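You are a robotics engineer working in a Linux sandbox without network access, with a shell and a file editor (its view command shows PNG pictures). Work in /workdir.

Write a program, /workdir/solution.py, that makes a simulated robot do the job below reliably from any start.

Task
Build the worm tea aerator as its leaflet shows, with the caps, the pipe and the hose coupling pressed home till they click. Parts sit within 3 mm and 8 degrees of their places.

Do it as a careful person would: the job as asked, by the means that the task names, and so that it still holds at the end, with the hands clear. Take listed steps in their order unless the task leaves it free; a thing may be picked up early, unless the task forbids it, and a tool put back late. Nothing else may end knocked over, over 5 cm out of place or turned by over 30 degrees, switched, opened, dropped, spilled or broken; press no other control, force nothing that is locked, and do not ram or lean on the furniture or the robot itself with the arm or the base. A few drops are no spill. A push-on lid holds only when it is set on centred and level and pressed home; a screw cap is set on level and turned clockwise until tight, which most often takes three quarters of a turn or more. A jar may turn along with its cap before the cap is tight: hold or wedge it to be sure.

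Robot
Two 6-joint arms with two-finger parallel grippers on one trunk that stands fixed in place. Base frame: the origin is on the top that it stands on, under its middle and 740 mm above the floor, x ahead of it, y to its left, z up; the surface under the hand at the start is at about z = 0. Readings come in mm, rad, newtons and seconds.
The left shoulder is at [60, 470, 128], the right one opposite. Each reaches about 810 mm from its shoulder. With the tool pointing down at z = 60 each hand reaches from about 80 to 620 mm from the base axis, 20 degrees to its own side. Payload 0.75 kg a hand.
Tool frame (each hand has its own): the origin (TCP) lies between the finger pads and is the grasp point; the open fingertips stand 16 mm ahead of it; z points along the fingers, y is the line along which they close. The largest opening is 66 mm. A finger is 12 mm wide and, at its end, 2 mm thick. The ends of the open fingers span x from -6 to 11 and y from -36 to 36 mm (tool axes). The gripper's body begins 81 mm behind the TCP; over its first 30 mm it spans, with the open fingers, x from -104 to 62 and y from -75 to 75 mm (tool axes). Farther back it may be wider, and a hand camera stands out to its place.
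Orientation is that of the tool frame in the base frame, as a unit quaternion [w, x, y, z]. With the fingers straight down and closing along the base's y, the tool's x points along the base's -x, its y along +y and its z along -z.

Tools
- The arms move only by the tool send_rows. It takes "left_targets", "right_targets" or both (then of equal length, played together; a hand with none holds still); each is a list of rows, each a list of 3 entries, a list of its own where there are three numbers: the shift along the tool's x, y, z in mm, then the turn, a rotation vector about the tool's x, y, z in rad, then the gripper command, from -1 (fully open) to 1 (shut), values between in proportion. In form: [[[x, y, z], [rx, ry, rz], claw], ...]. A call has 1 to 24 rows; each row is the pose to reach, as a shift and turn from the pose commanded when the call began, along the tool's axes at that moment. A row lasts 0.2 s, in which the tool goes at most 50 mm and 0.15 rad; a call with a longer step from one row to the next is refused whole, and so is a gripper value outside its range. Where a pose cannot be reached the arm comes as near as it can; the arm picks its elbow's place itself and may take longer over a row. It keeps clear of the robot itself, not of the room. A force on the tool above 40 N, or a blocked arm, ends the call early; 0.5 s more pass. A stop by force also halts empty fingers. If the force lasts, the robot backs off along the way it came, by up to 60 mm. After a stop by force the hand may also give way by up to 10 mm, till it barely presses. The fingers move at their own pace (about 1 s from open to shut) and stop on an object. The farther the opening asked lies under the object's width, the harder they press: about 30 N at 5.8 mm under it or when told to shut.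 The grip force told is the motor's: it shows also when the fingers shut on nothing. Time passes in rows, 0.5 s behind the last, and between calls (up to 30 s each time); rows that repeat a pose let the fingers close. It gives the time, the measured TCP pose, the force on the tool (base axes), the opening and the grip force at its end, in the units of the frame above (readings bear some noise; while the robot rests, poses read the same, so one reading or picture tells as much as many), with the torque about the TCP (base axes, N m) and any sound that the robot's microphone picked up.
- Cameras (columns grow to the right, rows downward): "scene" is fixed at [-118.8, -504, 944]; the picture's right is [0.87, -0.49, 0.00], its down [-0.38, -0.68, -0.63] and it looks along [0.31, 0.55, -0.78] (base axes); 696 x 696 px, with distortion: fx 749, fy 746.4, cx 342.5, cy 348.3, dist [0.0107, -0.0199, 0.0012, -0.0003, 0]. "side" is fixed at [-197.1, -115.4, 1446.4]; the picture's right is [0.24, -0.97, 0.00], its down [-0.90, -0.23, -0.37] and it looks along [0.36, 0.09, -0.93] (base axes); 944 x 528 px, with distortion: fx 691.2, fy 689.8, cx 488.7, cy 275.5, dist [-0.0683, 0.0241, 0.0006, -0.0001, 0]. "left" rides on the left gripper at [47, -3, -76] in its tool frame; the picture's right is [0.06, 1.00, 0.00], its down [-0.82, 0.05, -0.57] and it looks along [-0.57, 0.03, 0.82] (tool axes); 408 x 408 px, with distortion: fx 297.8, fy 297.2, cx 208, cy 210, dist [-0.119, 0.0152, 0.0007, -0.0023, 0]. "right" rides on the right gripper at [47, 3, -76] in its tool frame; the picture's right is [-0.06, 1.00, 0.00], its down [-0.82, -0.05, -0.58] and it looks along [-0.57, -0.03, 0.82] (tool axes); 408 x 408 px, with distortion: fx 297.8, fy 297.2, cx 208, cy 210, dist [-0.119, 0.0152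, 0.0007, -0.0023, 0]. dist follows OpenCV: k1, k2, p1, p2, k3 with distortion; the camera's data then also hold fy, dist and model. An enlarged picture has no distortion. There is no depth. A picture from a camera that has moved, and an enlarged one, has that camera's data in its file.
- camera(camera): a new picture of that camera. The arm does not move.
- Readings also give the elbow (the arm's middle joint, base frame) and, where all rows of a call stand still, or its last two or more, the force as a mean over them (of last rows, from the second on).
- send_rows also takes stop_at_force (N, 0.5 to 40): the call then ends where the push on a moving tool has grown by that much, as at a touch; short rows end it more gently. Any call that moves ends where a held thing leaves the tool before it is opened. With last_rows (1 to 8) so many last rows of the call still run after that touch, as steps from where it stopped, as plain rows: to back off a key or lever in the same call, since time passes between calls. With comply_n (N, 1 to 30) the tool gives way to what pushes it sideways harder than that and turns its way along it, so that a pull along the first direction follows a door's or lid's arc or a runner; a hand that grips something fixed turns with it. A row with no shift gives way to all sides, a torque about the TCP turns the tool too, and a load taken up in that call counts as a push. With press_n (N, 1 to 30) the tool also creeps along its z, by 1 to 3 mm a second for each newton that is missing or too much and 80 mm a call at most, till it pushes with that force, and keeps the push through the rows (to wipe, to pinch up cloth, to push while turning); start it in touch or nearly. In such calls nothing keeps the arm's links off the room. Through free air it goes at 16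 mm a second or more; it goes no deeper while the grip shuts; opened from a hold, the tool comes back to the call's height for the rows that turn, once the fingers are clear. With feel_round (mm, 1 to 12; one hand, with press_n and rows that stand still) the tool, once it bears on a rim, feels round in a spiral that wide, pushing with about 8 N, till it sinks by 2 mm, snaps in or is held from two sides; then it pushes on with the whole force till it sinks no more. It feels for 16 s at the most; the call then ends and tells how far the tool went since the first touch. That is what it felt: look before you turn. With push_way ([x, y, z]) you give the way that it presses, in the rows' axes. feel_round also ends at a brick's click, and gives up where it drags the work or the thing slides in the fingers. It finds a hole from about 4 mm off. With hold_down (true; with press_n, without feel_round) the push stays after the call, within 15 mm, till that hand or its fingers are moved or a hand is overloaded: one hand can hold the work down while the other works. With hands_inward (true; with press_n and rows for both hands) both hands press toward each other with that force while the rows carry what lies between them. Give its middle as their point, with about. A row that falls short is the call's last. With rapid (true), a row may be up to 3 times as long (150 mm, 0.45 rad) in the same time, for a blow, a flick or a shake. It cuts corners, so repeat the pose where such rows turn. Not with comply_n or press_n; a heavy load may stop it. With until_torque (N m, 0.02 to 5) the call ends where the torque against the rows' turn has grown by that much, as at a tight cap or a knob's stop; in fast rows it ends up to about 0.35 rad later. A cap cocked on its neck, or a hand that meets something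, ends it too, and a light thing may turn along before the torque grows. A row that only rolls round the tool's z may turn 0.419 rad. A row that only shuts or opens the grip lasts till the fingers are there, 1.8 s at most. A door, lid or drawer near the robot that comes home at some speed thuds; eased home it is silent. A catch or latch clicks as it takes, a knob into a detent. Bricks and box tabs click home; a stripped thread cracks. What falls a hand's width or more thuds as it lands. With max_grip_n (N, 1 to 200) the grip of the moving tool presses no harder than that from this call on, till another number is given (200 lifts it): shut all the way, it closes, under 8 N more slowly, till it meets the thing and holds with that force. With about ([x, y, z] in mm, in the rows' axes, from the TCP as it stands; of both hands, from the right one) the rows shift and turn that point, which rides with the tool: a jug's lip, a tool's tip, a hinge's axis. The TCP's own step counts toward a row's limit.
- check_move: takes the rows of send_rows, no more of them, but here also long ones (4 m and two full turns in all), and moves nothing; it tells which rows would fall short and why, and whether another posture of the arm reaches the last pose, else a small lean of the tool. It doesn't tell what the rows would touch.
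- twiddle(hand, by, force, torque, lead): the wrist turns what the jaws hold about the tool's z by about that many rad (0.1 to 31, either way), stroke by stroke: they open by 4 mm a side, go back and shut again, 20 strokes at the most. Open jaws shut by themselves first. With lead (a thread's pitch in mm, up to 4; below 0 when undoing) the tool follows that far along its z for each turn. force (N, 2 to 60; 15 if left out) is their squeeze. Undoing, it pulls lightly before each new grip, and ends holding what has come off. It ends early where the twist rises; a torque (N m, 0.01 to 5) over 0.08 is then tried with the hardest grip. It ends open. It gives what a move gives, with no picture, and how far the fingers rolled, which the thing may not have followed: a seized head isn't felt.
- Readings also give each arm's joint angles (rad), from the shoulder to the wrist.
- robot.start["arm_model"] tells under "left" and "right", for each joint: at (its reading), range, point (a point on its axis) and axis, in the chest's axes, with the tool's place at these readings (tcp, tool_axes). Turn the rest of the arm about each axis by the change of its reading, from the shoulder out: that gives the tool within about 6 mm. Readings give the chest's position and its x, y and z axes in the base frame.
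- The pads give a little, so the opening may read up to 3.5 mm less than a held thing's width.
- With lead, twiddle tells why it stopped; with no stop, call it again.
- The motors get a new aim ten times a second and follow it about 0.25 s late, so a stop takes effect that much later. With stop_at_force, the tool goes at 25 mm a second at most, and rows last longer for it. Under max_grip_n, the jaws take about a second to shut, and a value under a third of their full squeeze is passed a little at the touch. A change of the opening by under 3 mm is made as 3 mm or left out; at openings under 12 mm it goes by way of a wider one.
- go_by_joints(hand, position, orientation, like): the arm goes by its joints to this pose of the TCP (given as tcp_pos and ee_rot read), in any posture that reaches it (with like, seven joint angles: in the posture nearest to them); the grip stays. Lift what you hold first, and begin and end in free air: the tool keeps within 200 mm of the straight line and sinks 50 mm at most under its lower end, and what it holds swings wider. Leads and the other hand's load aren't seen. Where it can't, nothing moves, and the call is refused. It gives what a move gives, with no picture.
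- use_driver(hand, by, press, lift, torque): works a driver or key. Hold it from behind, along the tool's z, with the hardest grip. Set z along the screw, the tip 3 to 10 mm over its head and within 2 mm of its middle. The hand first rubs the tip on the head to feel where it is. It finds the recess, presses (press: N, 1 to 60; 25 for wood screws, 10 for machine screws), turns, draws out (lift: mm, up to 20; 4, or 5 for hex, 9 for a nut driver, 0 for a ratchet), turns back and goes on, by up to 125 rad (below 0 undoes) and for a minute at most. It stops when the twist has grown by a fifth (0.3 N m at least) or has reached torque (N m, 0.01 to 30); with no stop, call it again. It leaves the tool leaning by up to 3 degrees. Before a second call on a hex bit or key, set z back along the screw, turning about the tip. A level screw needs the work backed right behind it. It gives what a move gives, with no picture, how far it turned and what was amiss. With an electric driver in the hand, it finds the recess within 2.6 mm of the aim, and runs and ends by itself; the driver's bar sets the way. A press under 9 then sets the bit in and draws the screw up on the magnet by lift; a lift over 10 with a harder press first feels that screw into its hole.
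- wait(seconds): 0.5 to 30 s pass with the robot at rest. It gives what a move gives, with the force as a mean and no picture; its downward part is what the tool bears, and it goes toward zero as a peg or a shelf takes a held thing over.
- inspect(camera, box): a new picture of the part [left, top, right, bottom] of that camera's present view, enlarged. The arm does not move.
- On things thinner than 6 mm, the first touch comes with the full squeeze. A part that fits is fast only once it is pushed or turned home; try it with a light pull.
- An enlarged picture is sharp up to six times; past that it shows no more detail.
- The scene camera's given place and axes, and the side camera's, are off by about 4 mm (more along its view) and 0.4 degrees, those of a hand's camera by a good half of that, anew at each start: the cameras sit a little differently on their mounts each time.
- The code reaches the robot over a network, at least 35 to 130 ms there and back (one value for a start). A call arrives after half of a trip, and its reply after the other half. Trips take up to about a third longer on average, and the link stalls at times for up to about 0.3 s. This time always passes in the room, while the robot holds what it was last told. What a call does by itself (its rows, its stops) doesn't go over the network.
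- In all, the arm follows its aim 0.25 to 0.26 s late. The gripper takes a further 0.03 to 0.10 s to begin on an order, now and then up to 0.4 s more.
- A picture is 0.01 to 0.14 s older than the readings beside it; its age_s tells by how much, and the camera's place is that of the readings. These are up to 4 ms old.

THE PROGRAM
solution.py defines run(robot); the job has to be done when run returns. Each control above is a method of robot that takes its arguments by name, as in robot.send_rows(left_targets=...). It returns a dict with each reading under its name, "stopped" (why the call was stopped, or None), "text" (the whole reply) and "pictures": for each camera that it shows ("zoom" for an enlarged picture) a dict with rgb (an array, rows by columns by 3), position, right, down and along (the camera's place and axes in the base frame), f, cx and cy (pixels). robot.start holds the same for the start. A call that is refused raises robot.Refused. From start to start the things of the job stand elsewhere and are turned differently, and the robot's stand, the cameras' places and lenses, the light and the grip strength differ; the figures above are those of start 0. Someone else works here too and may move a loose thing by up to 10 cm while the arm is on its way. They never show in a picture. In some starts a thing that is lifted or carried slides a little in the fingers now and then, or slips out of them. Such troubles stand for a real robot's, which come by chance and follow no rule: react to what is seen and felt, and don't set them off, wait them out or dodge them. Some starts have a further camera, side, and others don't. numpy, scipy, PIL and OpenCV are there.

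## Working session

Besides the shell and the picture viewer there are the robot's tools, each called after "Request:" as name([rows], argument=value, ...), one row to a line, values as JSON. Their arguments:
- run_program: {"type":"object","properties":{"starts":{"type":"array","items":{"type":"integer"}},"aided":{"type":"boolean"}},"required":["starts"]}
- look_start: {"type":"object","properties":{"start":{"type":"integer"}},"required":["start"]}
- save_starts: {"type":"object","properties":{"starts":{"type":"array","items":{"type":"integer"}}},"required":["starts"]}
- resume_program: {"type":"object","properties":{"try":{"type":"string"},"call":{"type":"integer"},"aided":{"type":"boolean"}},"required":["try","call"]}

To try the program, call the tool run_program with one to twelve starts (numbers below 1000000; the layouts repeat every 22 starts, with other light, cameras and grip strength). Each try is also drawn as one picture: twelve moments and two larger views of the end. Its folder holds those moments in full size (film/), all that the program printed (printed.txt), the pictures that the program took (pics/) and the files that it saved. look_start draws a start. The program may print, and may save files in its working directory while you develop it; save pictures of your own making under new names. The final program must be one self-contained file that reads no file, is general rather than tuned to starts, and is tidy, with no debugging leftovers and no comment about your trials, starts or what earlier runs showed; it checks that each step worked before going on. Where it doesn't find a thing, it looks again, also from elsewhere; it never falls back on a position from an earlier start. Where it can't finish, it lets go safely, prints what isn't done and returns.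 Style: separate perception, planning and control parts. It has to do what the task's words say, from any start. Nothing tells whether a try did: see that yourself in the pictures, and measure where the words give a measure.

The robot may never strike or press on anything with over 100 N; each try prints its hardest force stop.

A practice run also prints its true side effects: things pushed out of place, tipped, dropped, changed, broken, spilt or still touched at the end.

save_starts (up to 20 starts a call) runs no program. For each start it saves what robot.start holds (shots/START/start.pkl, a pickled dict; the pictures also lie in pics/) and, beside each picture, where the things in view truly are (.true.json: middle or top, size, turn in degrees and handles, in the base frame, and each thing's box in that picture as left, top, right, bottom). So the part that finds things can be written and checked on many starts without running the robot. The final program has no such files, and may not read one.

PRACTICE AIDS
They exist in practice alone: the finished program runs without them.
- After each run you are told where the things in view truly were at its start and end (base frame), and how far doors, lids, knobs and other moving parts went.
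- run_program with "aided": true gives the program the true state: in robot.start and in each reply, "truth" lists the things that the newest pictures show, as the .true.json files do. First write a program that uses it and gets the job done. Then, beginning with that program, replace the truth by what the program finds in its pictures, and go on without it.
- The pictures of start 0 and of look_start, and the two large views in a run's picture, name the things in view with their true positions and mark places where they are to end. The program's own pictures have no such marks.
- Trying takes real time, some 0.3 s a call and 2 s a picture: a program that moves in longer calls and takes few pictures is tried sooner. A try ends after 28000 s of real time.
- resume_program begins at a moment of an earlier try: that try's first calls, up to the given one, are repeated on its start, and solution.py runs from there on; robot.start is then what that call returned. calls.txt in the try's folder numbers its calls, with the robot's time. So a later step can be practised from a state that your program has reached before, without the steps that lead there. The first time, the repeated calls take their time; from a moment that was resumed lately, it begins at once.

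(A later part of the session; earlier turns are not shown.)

```bash
cd /workdir && grep -A45 -m1 "take pipe" runs/015_start14/trace.txt | sed 's/  */ /g' | cut -c1-150; grep -E "TROUBLE|staging|NO PLAN|END|no click|set down" runs/015_start14/trace.txt | sed 's/  */ /g' | cut -c1-120 | head -40
```

```text
 666.0 c354 v98 take pipe [ 433.2 -276.15 91.54] [ 0. -0.01 1. ] right lean 0.00 cost 0.00 staging
 672.8 c357 v99 follow 0.88 0.90 89 [-1.86 -0.12 0.43]
 678.7 c359 v100 follow 0.79 0.83 128 [ 5.48 1.87 -1.96]
 678.7 c359 v100 near look [ 5.48 1.87 -1.49] 0.00 lean 30.00
 680.4 c361 v101 follow 0.79 0.85 127 [0.74 0.24 0.16]
 680.4 c361 v101 near look [ 0.74 0.24 -1.33] 0.00 lean 30.00
 684.5 c363 v101 grasp miss [0.5 0.02 0.57]
 684.5 c363 v101 grasp miss [0.5 0.02 0.57]
 685.8 c364 v101 gap 12.40 squeeze 20.60
 689.8 c365 v101 seating lean 29.97 drop 0.00 q [ 1.03 0.63 0.97 0. 1.02 -0. ] cost 2.90
 695.7 c367 v102 held 0.53 103 [ 9.23 -0.88 2.71 0.37 -10.62 -0.17]
 695.7 c367 v102 base 0.76 274 [ 1.73 1.23 2.46 -0.05 -0.2 0.05]
 695.7 c367 v102 over seat [ 2.11 6.45 12.64]
 695.7 c367 v102 TROUBLE Trouble the straight way leaves the reach
 701.3 c369 v103 held 0.61 111 [ 0.41 -0.26 8.4 -0.15 -3.34 0.05]
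 706.4 c371 v103 set down [201.88 -97.63 81.48] [-0.02 -0.05 1. ] force [1.3 3.4 0.5]
 710.4 c373 v103 take pipe [201.88 -97.63 81.48] [-0.02 -0.05 1. ] right lean 30.00 cost 2.82 
 713.0 c375 v104 follow 0.21 0.22 111 [ 1.09 -0.29 -0.01]
 718.0 c377 v105 follow 0.19 0.18 111 [ 0.67 -1.56 -0.24]
 718.0 c377 v105 TROUBLE Missing the pipe is not where it was
 723.1 c379 v106 pipe 0.00 0 [0. 0. 0. 0. 0. 0.]
 723.1 c379 v106 searched []
 728.5 c381 v107 pipe 0.00 0 [0. 0. 0. 0. 0. 0.]
 728.5 c381 v107 searched []
 733.8 c383 v108 pipe 0.20 2 [ 0. -0.04 0. -0.01 -0. 0. ]
 733.8 c383 v108 searched []
 737.9 c385 v109 pipe 0.00 0 [0. 0. 0. 0. 0. 0.]
 737.9 c385 v109 searched []
 744.1 c387 v110 pipe 0.00 0 [0. 0. 0. 0. 0. 0.]
 744.1 c387 v110 searched []
 751.6 c389 v111 pipe 0.00 0 [0. 0. 0. 0. 0. 0.]
 751.6 c389 v111 searched []
 760.0 c392 v112 pipe 0.00 0 [0. 0. 0. 0. 0. 0.]
 760.0 c392 v112 searched []
 763.2 c394 v113 pipe 0.17 28 [ 0.48 0.27 0. -0.03 0.05 0. ]
 763.2 c394 v113 searched []
 766.1 c396 v114 pipe 0.10 8 [ 0.44 0.2 -0. 0.01 -0.01 -0. ]
 766.1 c396 v114 searched []
 773.3 c399 v115 pipe 0.20 53 [-0.05 -0.29 0. -0.01 0.01 -0. ]
 773.3 c399 v115 searched []
 781.4 c401 v116 pipe 0.00 0 [0. 0. 0. 0. 0. 0.]
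 781.4 c401 v116 searched []
 785.6 c403 v117 pipe 0.00 0 [0. 0. 0. 0. 0. 0.]
 785.6 c403 v117 searched []
 793.9 c406 v118 pipe 0.00 0 [0. 0. 0. 0. 0. 0.]
 793.9 c406 v118 searched []
 226.0 c123 v42 take stone [498.5 427.5 22.49] [ 0. -0. 1.] left lean 0.00 cost 0.00 staging
 261.0 c135 v45 set down [180.21 158.86 23.76] [ 0.01 -0. 1. ] force [-0.3 -1.1 9.3]
 532.0 c290 v85 take cap [252.89 395.97 11.53] [-0.97 0.26 0.01] left lean -90.00 cost 3.94 staging
 568.8 c303 v88 set down [139.86 179.21 13.18] [1. 0.02 0.01] force [1. 0.4 9.5]
 666.0 c354 v98 take pipe [ 433.2 -276.15 91.54] [ 0. -0.01 1. ] right lean 0.00 cost 0.00 staging
 695.7 c367 v102 TROUBLE Trouble the straight way leaves the reach
 706.4 c371 v103 set down [201.88 -97.63 81.48] [-0.02 -0.05 1. ] force [1.3 3.4 0.5]
 718.0 c377 v105 TROUBLE Missing the pipe is not where it was
 895.2 c445 v131 TROUBLE Trouble no pipe is to be seen
 982.8 c474 v142 take pipe [80.46 31.12 2.26] [-0.36 -0.93 0.03] NO PLAN staging
 994.7 c478 v144 take pipe [79.77 31.12 2.8 ] [-0.39 -0.92 0.03] NO PLAN staging
1003.0 c480 v145 take pipe [81.76 28.38 3.56] [-0.38 -0.92 0.05] NO PLAN staging
1006.0 c482 v146 take pipe [81.85 28.48 4.98] [-0.37 -0.92 0.07] NO PLAN staging
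1014.4 c486 v148 TROUBLE Missing the pipe is not where it was
1231.5 c560 v174 TROUBLE Missing the pipe is not where it was
1264.1 c571 v179 TROUBLE Missing the pipe is not where it was
1550.0 c658 v206 TROUBLE Missing the pipe is not where it was
1697.5 c711 v226 TROUBLE Missing the pipe is not where it was
1806.0 c746 v240 take pipe [80.01 30.69 2.2 ] [-0.36 -0.93 0.04] NO PLAN staging
1817.5 c750 v242 take pipe [79.5 31.52 2.26] [-0.39 -0.92 0.04] NO PLAN staging
1831.5 c754 v244 take pipe [79.65 31.76 2.28] [-0.39 -0.92 0.03] NO PLAN staging
1845.0 c758 v246 take pipe [79.13 31.39 2.54] [-0.4 -0.92 0.03] NO PLAN staging
1858.8 c762 v248 take pipe [79.7 31.65 2.88] [-0.39 -0.92 0.03] NO PLAN staging
2044.4 c827 v270 take pipe [ 41.57 611.68 7. ] [0.96 0.29 0.01] NO PLAN staging
2065.6 c834 v272 TROUBLE Missing the pipe is not where it was
2356.2 c928 v298 TROUBLE Trouble no pipe is to be seen
2472.3 c966 v314 TROUBLE Trouble the pipe has moved
2482.6 c970 v316 TROUBLE Missing the pipe is not where it was
2516.8 c981 v321 TROUBLE Missing the pipe is not where it was
2628.8 c1016 v335 take pipe [80.5 30.87 2.44] [-0.36 -0.93 0.03] NO PLAN staging
2640.6 c1020 v337 TROUBLE Missing the pipe is not where it was
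2650.8 c1022 v337 END cpu 373 real 2337
```

```bash
cd /workdir && wc -l src/*.py
```

```text
   185 src/a_geometry.py
   212 src/b_shapes.py
   168 src/c_fit.py
    91 src/d_parts.py
    32 src/devtrace.py
   101 src/e_gripper.py
   296 src/f_arm.py
    98 src/g_calibrate.py
    75 src/h_route.py
   161 src/i_furniture.py
   144 src/j_spot.py
   267 src/k_scene.py
   309 src/l_grasp.py
   307 src/m_hand.py
   279 src/n_job.py
  2725 total
```

```bash
cd /workdir && cat src/n_job.py
```

```text
from m_hand import *  # DEV

# ======================================================================================
# The job
# ======================================================================================

BASE_LOOKOUTS = ((430, -60), (400, -78), (470, -45), (320, -62))                               # reach, degrees outward
SURVEY = ((450, -70), (450, -45), (330, -72), (330, -35), (330, 0), (170, -65), (170, 0))
BASE_VIEWS = ((300, 0, 0, 0.2), (270, 0.7, 5, 0.15), (270, -0.7, 5, 0.15), (230, 0, 25, 0.15), (240, 0, -5, 0.1),
              (330, 0, 20, 0.15))                                                   # distance, swerve, lean, off axis
SEARCH_SPOTS = [np.array([x, y, 10.0]) for x in (110, 270, 420) for y in (-520, -350, -175, 0, 175, 350, 520)]
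TRIES = 14


class Survey:
    """The first look at the bench from high above, which also calibrates the arms."""

    def __init__(self, arms, scene):
        self.arms, self.scene = arms, scene

    @staticmethod
    def glide(arm, tool):
        """Go to a pose above everything. Returns whether it is in reach."""
        q = arm.kinematics.posture(tool)
        if q is not None:
            arm.follow([q], pace=45, free=False)
        return q is not None

    def lookout(self, arm):
        """A picture that shows the base, and the base's fit in it."""
        for reach, degrees in BASE_LOOKOUTS:
            if self.glide(arm, polar(arm, reach, degrees, 265, -5)):
                view = arm.look()
                measure_mount(arm, [view])
                fit = search_base(view, self.scene.base_shape)
                if fit:
                    return view, fit
        raise Trouble('the base is not in sight')

    def sight_base(self, arm):
        """Find the base and look at it from several sides. Returns the sightings and the first picture."""
        scene, (first, fit) = self.scene, self.lookout(arm)
        middle = fit.frame[:3, 3] + UP * 50
        corners = carry(fit.frame, [1.2 * post + UP * z for post in POSTS for z in (20, POST_TOP)])
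        if scene.base is None:
            scene.base = levelled(fit.frame)
        guess = min((fit.frame @ pose(turn_z(k * math.pi / 2)) for k in range(4)),
                    key=lambda frame: norm(difference(frame, scene.base)[3:]))
        sightings = [Sighting(first, fit_base(first, scene.base_shape, guess, reach=3) or fit, whole=True)]
        for distance, swerve, lean, off_axis in BASE_VIEWS:
            tool = viewing_pose(arm, middle, distance, bearing(arm, middle) + swerve, lean * DEG, off_axis)
            lowest = 230 if abs(tool[1, 3] - middle[1]) > 170 else 190
            if self.glide(arm, shifted(tool, UP * max(lowest - tool[2, 3], 0))):
                view = arm.look(corners)
                found = fit_base(view, scene.base_shape, guess, reach=60)
                if found:
                    sightings.append(Sighting(view, found, whole=True))
        self.glide(arm, polar(arm, *BASE_LOOKOUTS[0], 265, -5))
        return sightings, first

    def run(self):
        scene, sightings, views = self.scene, [], []
        scene.base, scene.loose = None, []
        for arm in self.arms:
            arm.pin()
            if arm.tool[2, 3] < 270:
                arm.follow([arm.kinematics.raised(arm.q, 280 - arm.tool[2, 3])], pace=45, free=False)
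        for arm in self.arms:
            self.glide(arm, parked(arm))
        for arm in self.arms:
            found, first = self.sight_base(arm)
            sightings += found
            views.append(first)
            for reach, degrees in SURVEY:
                if self.glide(arm, polar(arm, reach, degrees, 260, -15 if reach < 400 else -8)):
                    views.append(arm.look())
            self.glide(arm, parked(arm))
        scene.calibrate(self.arms, sightings)
        misses = [norm(sighting.frame()[:3, 3] - scene.base[:3, 3]) for sighting in sightings]
        note('misses', np.sort(misses))  # DEV
        if sum(miss < 5 for miss in misses) < max(len(misses) - 2, 7):
            raise Trouble('the views of the base do not agree')
        scene.furnish([view.arm.place_view(view) for view in views])
        for kinds in (SEARCH_ORDER[:1], SEARCH_ORDER[1:]):
            for view in views:
                scene.observe(view, kinds)
        scene.calibrate(self.arms, sightings)
        scene.furnish([view.arm.place_view(view) for view in views])
        scene.find_pipe(views, expected=True)
        note('survey', ' '.join('%s(%d,%d,%d;%d;%.1f)' % (p.kind.name, *p.middle.round(), round(angle_between(p.axis, UP) / DEG), p.sharpness) for p in scene.loose))  # DEV


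class Job:
    """Fills the seats one by one, and copes with what goes wrong."""

    def __init__(self, robot):
        self.arms = [Arm(robot, side) for side in ('left', 'right')]
        self.scene = Scene()
        self.planner = Planner(self.scene, self.arms)
        self.hands = Hands(self.arms, self.scene, self.planner)
        self.search_poses = []
        self.to_do = [seat for seats in STEPS for seat in seats]

    # ---- looking for things

    def scan(self, point):
        """A wide look at a place, from another side than before; None where there is no way to one."""
        hands = self.hands
        if not hands.held and abs(point[1]) > 90:
            hands.use(self.arms[int(point[1] < 0)])
        if not hands.held:
            hands.arm.claw = claw_for(WIDE_OPEN)
        earlier = [tool for place, tool in self.search_poses if norm(place - point) < 60][-3:]
        try:
            view = hands.look_at(point, 300.0, 60.0, earlier)
        except NoWay:
            return None
        self.search_poses.append((point, view.tool))
        return view

    def search(self, kind, near, looks=None):
        """Look around a place, then over the whole bench, until a part of this kind shows up."""
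        known = self.scene.parts(kind)
        spots = [near * [1, 1, 0] + UP * 10] * 2 + sorted(SEARCH_SPOTS, key=lambda spot: norm(spot - near))
        for view in filter(None, map(self.scan, spots[:looks])):
            self.scene.observe(view)
            self.scene.find_pipe([view] if kind is PIPE else [])
            note('   searched', [tuple(p.middle.round().astype(int).tolist()) for p in self.scene.parts(kind)])  # DEV
            if any(part not in known for part in self.scene.parts(kind)):
                return

    def search_base(self):
        shifts = np.array([(0, 0, 60), (0, 0, 60), (0, 80, 60), (0, -80, 60), (-80, 0, 60), (80, 0, 60)])
        for view in filter(None, map(self.scan, self.scene.base[:3, 3] + shifts)):
            if self.scene.find_base(view):
                return

    def candidates(self, kind):
        """As many parts of a kind as are still needed, those seen most clearly; they are searched for if none is left."""
        scene = self.scene
        if all(part.failures >= 5 for part in scene.parts(kind)):
            for part in scene.parts(kind):
                scene.forget(part)
            self.search(kind, scene.base[:3, 3])
        parts = sorted((part for part in scene.parts(kind) if part.failures < 5), key=lambda part: -part.sharpness)
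        if not parts:
            raise Trouble(f'no {kind.name} is to be seen')
        return parts[:sum(seat.kind is kind for seat in self.to_do)]

    # ---- building

    def fetch(self, seat):
        """Take a part for the seat. One that lies badly, or one that is in its way, is first set down elsewhere."""
        planner, hands = self.planner, self.hands
        for _ in range(6):
            parts = self.candidates(seat.kind)
            neighbours = [other for other in self.scene.loose if other.kind not in (seat.kind, PIPE) and other.failures < 3
                          and any(norm(other.middle - part.middle) < 60 + other.kind.size for part in parts)]
            direct = planner.direct(parts, seat)
            first = direct or planner.staging(parts) or planner.staging(neighbours)
            part = first.part if first else min(parts, key=lambda part: part.failures)
            part.failures += 1
            note('take', part.kind.name, part.middle, part.axis, *([first.arm.side, 'lean', first.lean / DEG, 'cost', first.cost] if first else ['NO PLAN']), '' if direct else 'staging')  # DEV
            hands.use(first.arm if first else self.arms[int(part.middle[1] < 0)])
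            hands.examine(part)
            if part in parts and hands.take(lambda: planner.direct([part], seat, hands.arm)):
                return
            if first and not direct and hands.take(lambda: planner.staging([part], hands.arm)):
                hands.set_down().failures = part.failures
        raise Trouble(f'no {seat.kind.name} can be taken')

    def get_clear(self, trouble):
        """After a trouble, free the hand from what it may touch. Returns the kind and place of a part that it has lost."""
        hands, arm = self.hands, self.hands.arm
        held, seat = hands.held, hands.threaded
        place = held and carry(arm.tool, held.frame[:3, 3])
        lost = held and (isinstance(trouble, Slip) or not arm.holds(held.kind.width))
        if lost or seat:
            hands.let_go()
        if lost or seat or isinstance(trouble, Bump):
            arm.rise(seat.travel + HOVER if seat else LIFT)
        return (held.kind, place) if lost and not seat else None

    def recover(self, trouble, seat):
        """Get the hand clear after a trouble, and look at what may have changed."""
        lost = self.get_clear(trouble)
        if isinstance(trouble, (Lost, Bump)):
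            self.search_base()
        if lost and lost[0] is seat.kind and norm((lost[1] - carry(self.scene.base, seat.frame[:3, 3]))[:2]) < 15:
            self.scene.set_built(seat)                  # it may have fallen into place
        elif lost:
            self.search(*lost, looks=5)
        elif isinstance(trouble, Missing):
            self.search(trouble.kind, trouble.place, looks=3)
        elif self.hands.held and not isinstance(trouble, Lost):
            self.hands.set_down()

    def fill(self, seat):
        """Fill a seat, trying again after troubles. Returns whether its part is home."""
        scene, hands = self.scene, self.hands
        trouble, presses = None, 0
        for arm in self.arms:
            arm.heard = ''
        for _ in range(TRIES):
            try:
                if trouble:
                    last, trouble = trouble, None
                    self.recover(last, seat)
                if hands.held and hands.held.kind is not seat.kind:
                    hands.set_down()
                if seat not in scene.built:
                    if not hands.held:
                        self.fetch(seat)
                    hands.slide_home(seat, *hands.thread(seat))
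                height = hands.height_over(seat)
                clicked = any(CLICK in arm.heard for arm in self.arms)
                note('done', seat.kind.name, clicked, height)  # DEV
                if height is None and not (clicked and seat.clicks):
                    scene.set_built(seat, False)
                    raise Missing(seat.kind, carry(scene.base, seat.frame[:3, 3]))
                if not seat.clicks or clicked or presses == 3:
                    return clicked if seat.clicks else height < 3
                hands.press_from_above(seat, height)
                presses += 1
            except Trouble as caught:
                note('TROUBLE', type(caught).__name__, caught)  # DEV
                trouble = caught
        if trouble:
            raise trouble
        return False

    def build(self):
        """Survey the bench, then fill the seats in the leaflet's order, as long as each part at least goes on."""
        for tries_left in (2, 1, 0):
            try:
                Survey(self.arms, self.scene).run()
                break
            except Trouble as trouble:
                note('TROUBLE in survey', trouble)  # DEV
                self.scene.base = None
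                if not tries_left:
                    raise
        shoulder = self.arms[0].kinematics.shoulder
        for seats in STEPS:
            if STEPS.index(seats) not in DEV.get('steps', range(8)): continue  # DEV
            for seat in sorted(seats, key=lambda seat: -norm(carry(self.scene.base, seat.frame[:3, 3]) - shoulder)):
                if self.fill(seat):
                    self.to_do.remove(seat)

    def withdraw(self, trouble):
        """Put down what the hand still holds, and take it away from the work."""
        hands = self.hands
        for tries_left in (3, 2, 1, 0) if self.scene.base is not None else ():
            try:
                if trouble:
                    self.get_clear(trouble)
                if hands.held and tries_left:
                    hands.set_down()
                elif hands.held:
                    hands.lower_and_let_go()
                return hands.park()
            except Trouble as caught:
                trouble = caught


def run(robot):
    job, trouble = Job(robot), None
    dev_start(job)  # DEV
    try:
        job.build()
    except Trouble as caught:
        trouble = caught
        print(f'Stopped: {trouble}.')
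    except Exception:  # DEV
        dev_end(job); raise  # DEV
    job.withdraw(trouble)
    left = ', '.join(seat.kind.name for seat in job.to_do)
    print(f'Not in place or not clicked home: {left}.' if left else 'The aerator is built.')
    dev_end(job)  # DEV
```

```bash
cd /workdir && cat src/m_hand.py
```

```text
from l_grasp import *  # DEV

# ======================================================================================
# Control: taking parts and putting them on, guided by the hand's camera
# ======================================================================================

CLICK = 'snap'
MOST_PUSH = 33.0
PROBES = (0, 0, 1.5, -1.5, 3, -3)         # mm along the line of sight, where the camera judges least well


class Held:
    """A part in the fingers; `frame` is its pose in the tool frame."""

    def __init__(self, kind, frame):
        self.kind = kind
        self.place(frame)

    def place(self, frame):
        axis = unit(frame[:3, 2])
        self.frame = framed(frame[:3, 3], axis, np.cross(EY, axis))

    @property
    def mouth(self):
        return carry(self.frame, self.kind.mouth)

    def refit(self, view):
        """Measure how the part sits in the fingers, and hide it in the picture. Returns whether it shows."""
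        axes, expected = view.tool[:3, :3], view.tool @ self.frame

        def tried(guess, slack):
            belief = (guess, firmness([slack, 0.5, slack], [0.02, 0.04 * slack, 0.02], axes))
            return Fit([view], self.kind.shape, guess, (5 * slack, 3.5 * slack, 6, 4, 2.5, 2), belief)
        fit = tried(expected, 2.0)
        if self.kind is BASKET:
            nearer = unit(np.cross(axes[:, 1], expected[:3, 2]))
            nearer *= np.sign(nearer @ (view.eye - expected[:3, 3]))
            fits = [tried(shifted(expected, nearer * a + expected[:3, 2] * b), 1.4) for a in (-3, 0, 3) for b in (-4, 0, 4)]
            fit = max(fits, key=lambda fit: fit.score + 0.01 * nearer @ fit.frame[:3, 3])
        if fit.even_score < (0.45 if self.kind is BASKET else 0.58):
            for pitch, shift in itertools.product((-0.5, -0.25, -0.1, 0, 0.1, 0.25, 0.5), (0, -6)):
                other = tried(nudged(expected, np.r_[UP * shift, axes[:, 1] * pitch]), 4.0)
                fit = other if other.even_score > fit.even_score + 0.08 else fit
        mark(view, 'held ' + self.kind.name, fit.frame, fit.score, fit.count)  # DEV
        note('   held', fit.score, fit.count, difference(inverse(view.tool) @ fit.frame, self.frame) * [1, 1, 1, 57, 57, 57])  # DEV
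        if fit.score > 0.3:
            self.place(inverse(view.tool) @ fit.frame)
        view.covered = np.maximum(view.covered, footprint(view, self.kind.shape, view.tool @ self.frame))
        return fit.score > 0.3


class Hands:
    """The skills of both arms; one works at a time."""

    def __init__(self, arms, scene, planner):
        self.arms, self.scene, self.planner = arms, scene, planner
        self.arm, self.held = arms[0], None
        self.threaded = None            # the seat whose post or socket the held part is on

    def use(self, arm):
        """Let this arm work, with the other one out of its way."""
        if arm is not self.arm:
            self.park()
            self.arm = arm

    def park(self):
        if norm(self.arm.tool[:3, 3] - parked(self.arm)[:3, 3]) > 30:
            self.travel(parked(self.arm))

    def travel(self, tool):
        way = self.planner.way(self.arm, tool, self.held)
        self.arm.lag_trim *= 0.5
        self.arm.follow(way, pause=1)

    def look_at(self, point, distance=185.0, spare=25.0, avoid=()):
        self.travel(self.planner.viewpoint(self.arm, point, distance, spare, self.held, avoid))
        view = self.arm.look()
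        if self.held:
            self.held.refit(view)
        return view

    def examine(self, part):
        """A close look at a part and what is around it, from a second side if the first leaves doubt."""
        scene, sides = self.scene, []
        for _ in range(2):
            view = self.look_at(part.middle, 150 + 1.5 * part.kind.size, part.kind.size, sides)
            sides.append(view.tool)
            for board in scene.boards:
                if board.covers(part.middle, 40):
                    board.refit(view)
            if part in scene.observe(view) or part in scene.loose and scene.follow(view, part):
                return
            if part not in scene.loose:
                break
        scene.forget(part)
        raise Missing(part.kind, part.middle)

    def approach(self, planning):
        """Bring the open fingers before a part, `planning` the grasp anew while it is seen to lie otherwise.

        Returns the plan, or None if there is none, and how far the part lies from where the plan has it."""
        arm = self.arm
        for tries_left in (2, 1, 0):
            plan = planning()
            if not plan:
                return None, None
            part = plan.part
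            part.tried_grasps.append(plan.tool)
            arm.claw = claw_for(plan.opening)
            self.travel(shifted(plan.tool, plan.back * STAND_OFF))
            if not self.scene.follow(arm.look(), part):
                raise Trouble(f'the {part.kind.name} has moved')
            shift = part.middle - plan.rest[:3, 3]
            tilt = angle_between(self.scene.resting(part)[:3, 2], plan.rest[:3, 2])
            note('   near look', shift, tilt / DEG, 'lean', plan.lean / DEG)  # DEV
            if norm(shift) < 4 and tilt < 7 * DEG or not tries_left:
                return plan, shift
            part.tried_grasps.pop()

    def take(self, planning):
        """Grasp a part and lift it. Returns whether a grasp could be planned."""
        plan, shift = self.approach(planning)
        if not plan:
            return False
        arm, part = self.arm, plan.part
        tool, pad = shifted(plan.tool, shift), np.array([PAD_MIDDLE, 0, 9.0])
        arm.settle(shifted(tool, plan.back * 14), pad, 1.5)
        arm.line(tool, pace=5.0, free=False)
        for _ in range(2):
            miss = carry(arm.tool, pad) - carry(tool, pad)
            note('   grasp miss', miss)  # DEV
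            if norm(miss) > 1.5:
                arm.line(shifted(tool, -np.clip(miss, -1.5, 1.5) * 0.4), pace=5.0, free=False)
        in_hand = inverse(arm.tool) @ tool @ inverse(plan.grip)
        arm.set_gap(part.kind.width - part.kind.squeeze)
        note('   gap', arm.gap, 'squeeze', arm.squeeze)  # DEV
        if not arm.holds(part.kind.width):
            arm.set_gap(plan.opening)
            arm.line(shifted(tool, plan.back * STAND_OFF), free=False)
            raise Trouble(f'the fingers did not close on the {part.kind.name}')
        in_hand[1, 3] = 0.0
        self.held = Held(part.kind, in_hand)
        self.scene.forget(part)
        arm.line(shifted(tool, lift_of(part.kind, plan.rest)), pace=9.0, free=False)
        return True

    def sight_held(self):
        """A picture in which the held part is measured."""
        view = self.arm.look()
        if not self.arm.holds(self.held.kind.width):
            raise Slip(f'the {self.held.kind.name} has left the fingers')
        if not self.held.refit(view):
            raise Trouble(f'the {self.held.kind.name} does not show clearly in the fingers')
        return view

    def let_go(self):
        if self.threaded:
            self.scene.set_built(self.threaded)
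        width, self.held, self.threaded = self.held.kind.width, None, None
        self.arm.set_gap(width + RELEASE)

    def set_down(self):
        """Put the held part on a bare place of the bench; returns it."""
        arm, held, kind = self.arm, self.held, self.held.kind
        shelving, plan = self.planner.shelving(arm, kind, arm.tool[:3, 3]), None
        for _ in range(2):
            plan = shelving(inverse(held.frame), arm.q if plan else None) or plan
            if not plan:
                raise Trouble(f'no place to set the {kind.name} down')
            self.travel(shifted(plan.tool, UP * plan.above))
            frame = plan.tool @ held.frame
            held.refit(arm.look())
            if angle_between((plan.tool @ held.frame)[:3, 2], frame[:3, 2]) < 4 * DEG:
                break
        frame = plan.tool @ held.frame
        tool = shifted(plan.tool, UP * (kind.depth(frame[:3, 2]) - frame[2, 3]))
        arm.settle(shifted(tool, UP * 9), held.frame[:3, 3], 1.5)
        arm.line(shifted(tool, -UP * 0.7), pace=3.5, free=False)
        part = Part(kind, arm.tool @ held.frame, sharpness=2.0)
        note('   set down', part.middle, part.axis, 'force', arm.force)  # DEV
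        self.scene.loose.append(part)
        self.let_go()
        arm.line(shifted(tool, UP * plan.above), free=False)
        return part

    def lower_and_let_go(self):
        """Put the held part on whatever lies under it."""
        self.arm.feel_down()
        self.let_go()
        self.arm.rise(LIFT)

    def tool_for(self, frame):
        """The tool pose, nearest to the present one, that has the held part at this pose."""
        axes = self.arm.tool[:3, :3]
        axes = swing(axes @ self.held.frame[:3, 2], frame[:3, 2]) @ axes
        return pose(axes, frame[:3, 3] - axes @ self.held.frame[:3, 3])

    def thread(self, seat):
        """Bring the held part over its seat and start it on; returns the tool pose for home and the plan."""
        arm, held = self.arm, self.held
        plan = self.planner.seating(arm, seat, inverse(held.frame))
        if not plan:
            raise Trouble(f'no way to put the {seat.kind.name} on')
        note('   seating lean', lean_of(inverse(held.frame)) / DEG, 'drop', plan.drop, 'q', arm.kinematics.posture(plan.tool), 'cost', plan.cost)  # DEV
        self.travel(shifted(plan.tool, UP * (seat.travel + HOVER)))

        def offset():
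            """Of the part's mouth from where it first meets its post or socket."""
            return carry(arm.tool, held.mouth) - carry(entry, seat.kind.mouth)
        for attempt, probe in enumerate(PROBES):
            for look in range(4):
                base = self.scene.refit_base(self.sight_held(), doubt=2.0 if look or attempt else 6.0)
                entry = shifted(base @ seat.frame, UP * seat.travel)
                note('   over seat', offset())  # DEV
                if norm(offset()[:2]) < 2.5 + abs(probe) and offset()[2] < 15:
                    break
                arm.settle(shifted(self.tool_for(entry), UP * 8), held.mouth, 1.5, pace=7.0)
            aim = shifted(self.tool_for(entry), probe * unit((entry[:3, 3] - arm.lens().eye) * [1, 1, 0]))
            arm.settle(shifted(aim, UP * 3), held.mouth, 0.75, pace=4.0)
            note('   settled', offset())  # DEV
            arm.line(shifted(aim, -UP * 8), pace=3.0, free=False)
            note('   sunk', offset(), 'force', arm.force, 'sight', unit(carry(arm.tool, held.mouth) - arm.lens().eye))  # DEV
            if seat.clicks and -4.5 < offset()[2] < -1.5:
                arm.push(arm.straight(shifted(aim, -UP * 7))[-1], held.mouth, [-UP * force for force in (4, 8, 11, 11)])
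                note('   pushed', offset(), 'force', arm.force)  # DEV
            elif offset()[2] < -4.5 and not seat.clicks:
                self.sight_held()
                note('   seen', offset())  # DEV
            if offset()[2] < -4.5:
                self.threaded = seat
                return self.tool_for(shifted(entry, offset() * [0.5, 0.5, 0] - UP * seat.travel)), plan
            arm.line(shifted(aim, UP * 12), pace=6.0, free=False)
        raise Trouble(f'the {seat.kind.name} does not go on')

    def press(self, tool, point):
        """Push down on a point of the tool with a growing force until there is a click. Returns whether there was."""
        arm = self.arm
        q = arm.kinematics.posture(tool, margin=0.0, spare=0.5, bent=0.05)
        last = 0
        for most in (8, 14, 20, 25, 30, 34, 38, 42):
            if CLICK in arm.heard or norm(arm.force) > MOST_PUSH:
                break
            arm.push(q, point, [-UP * force for force in np.linspace(last, most, 4)[1:]])
            note('   press', most, carry(arm.tool, point) - carry(tool, point), difference(arm.tool, tool)[3:] / DEG, 'force', arm.force)  # DEV
            last = most
        arm.push(q, point, [-UP * force for force in np.linspace(last, 0, 4)])
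        return CLICK in arm.heard

    def slide_home(self, seat, home, plan):
        """Slide or press the threaded part onto its seat, let go and draw back. One that has stayed on top is kept."""
        arm, held = self.arm, self.held
        goal = carry(home, held.mouth)
        if seat.clicks:
            arm.line(home, pace=3.5, free=False)
            if not self.press(home, held.mouth):
                self.sight_held()
                note('   no click', carry(arm.tool, held.mouth) - goal)  # DEV
                if carry(arm.tool, held.mouth)[2] - goal[2] > seat.travel - 3:
                    self.threaded = None
                    arm.line(shifted(home, UP * plan.above), free=False)
                    raise Trouble(f'the {seat.kind.name} has not gone on')
        else:
            arm.line(shifted(home, UP * (plan.drop + 8)), pace=10.0, free=False)
            arm.line(shifted(home, UP * (plan.drop + 0.7)), pace=4.0, free=False)
        note('   down', plan.drop, carry(arm.tool, held.mouth) - goal, 'force', arm.force)  # DEV
        self.let_go()
        arm.line(shifted(home, UP * plan.above), free=False)

    def press_from_above(self, seat, height):
        """Press a part that stands `height` above its seat home with the fingertips."""
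        arm, (gap, bearing_height) = self.arm, seat.thumb

        def top():
            return carry(self.scene.base @ seat.frame, UP * (bearing_height - seat.kind.half + height))
        plan = self.planner.thumbing(arm, top())
        if not plan:
            raise Trouble(f'no way to press on the {seat.kind.name}')
        arm.set_gap(max(gap, 20))
        self.travel(shifted(plan.tool, UP * (HOVER + 2 * seat.kind.half - bearing_height)))
        base = self.scene.refit_base(arm.look())
        tool = pose(plan.tool[:3, :3], top() + UP * base[2, 3] - plan.tool[:3, :3] @ THUMB)
        arm.set_gap(gap)
        arm.settle(shifted(tool, UP * (5 + 2 * seat.kind.half - bearing_height)), THUMB, 0.9, pace=6.0)
        arm.line(tool, pace=3.0, free=False)
        self.press(tool, THUMB)
        arm.line(shifted(tool, UP * (HOVER + 2 * seat.kind.half - bearing_height)), free=False)
        arm.set_gap(40)

    def height_over(self, seat):
        """Look at a seat, from up to two sides: how far its part stands above it, or None if it is not on."""
        scene, sides = self.scene, []
        rest = base_shape([other for other in scene.built if other is not seat])
        for _ in range(2):
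            middle = carry(scene.base, seat.frame[:3, 3])
            view = self.look_at(middle + UP * 10, 195.0 + seat.kind.half, 35.0 + seat.kind.half, sides)
            sides.append(view.tool)
            base = scene.refit_base(view, without=seat)
            home = base @ seat.frame
            guesses = [shifted(home, UP * height) for height in np.arange(0, min(seat.travel, 25), 6)]
            fits = [Fit([view], seat.kind.shape, guess, (8, 6, 4, 2.5, 2), (guess, firmness([0.7, 0.7, 4], 0.03)),
                        [(rest, base)]) for guess in guesses]
            fit = max(fits, key=lambda fit: fit.score - 0.004 * abs(fit.frame[2, 3] - home[2, 3]))
            mark(view, seat.kind.name, fit.frame, fit.score, fit.count)  # DEV
            note('   check', fit.score, fit.outline_score, fit.count, difference(fit.frame, home) * [1, 1, 1, 57, 57, 57])  # DEV
            if fit.score > 0.45 and fit.count > 20:
                return fit.frame[2, 3] - home[2, 3]
        return None
```

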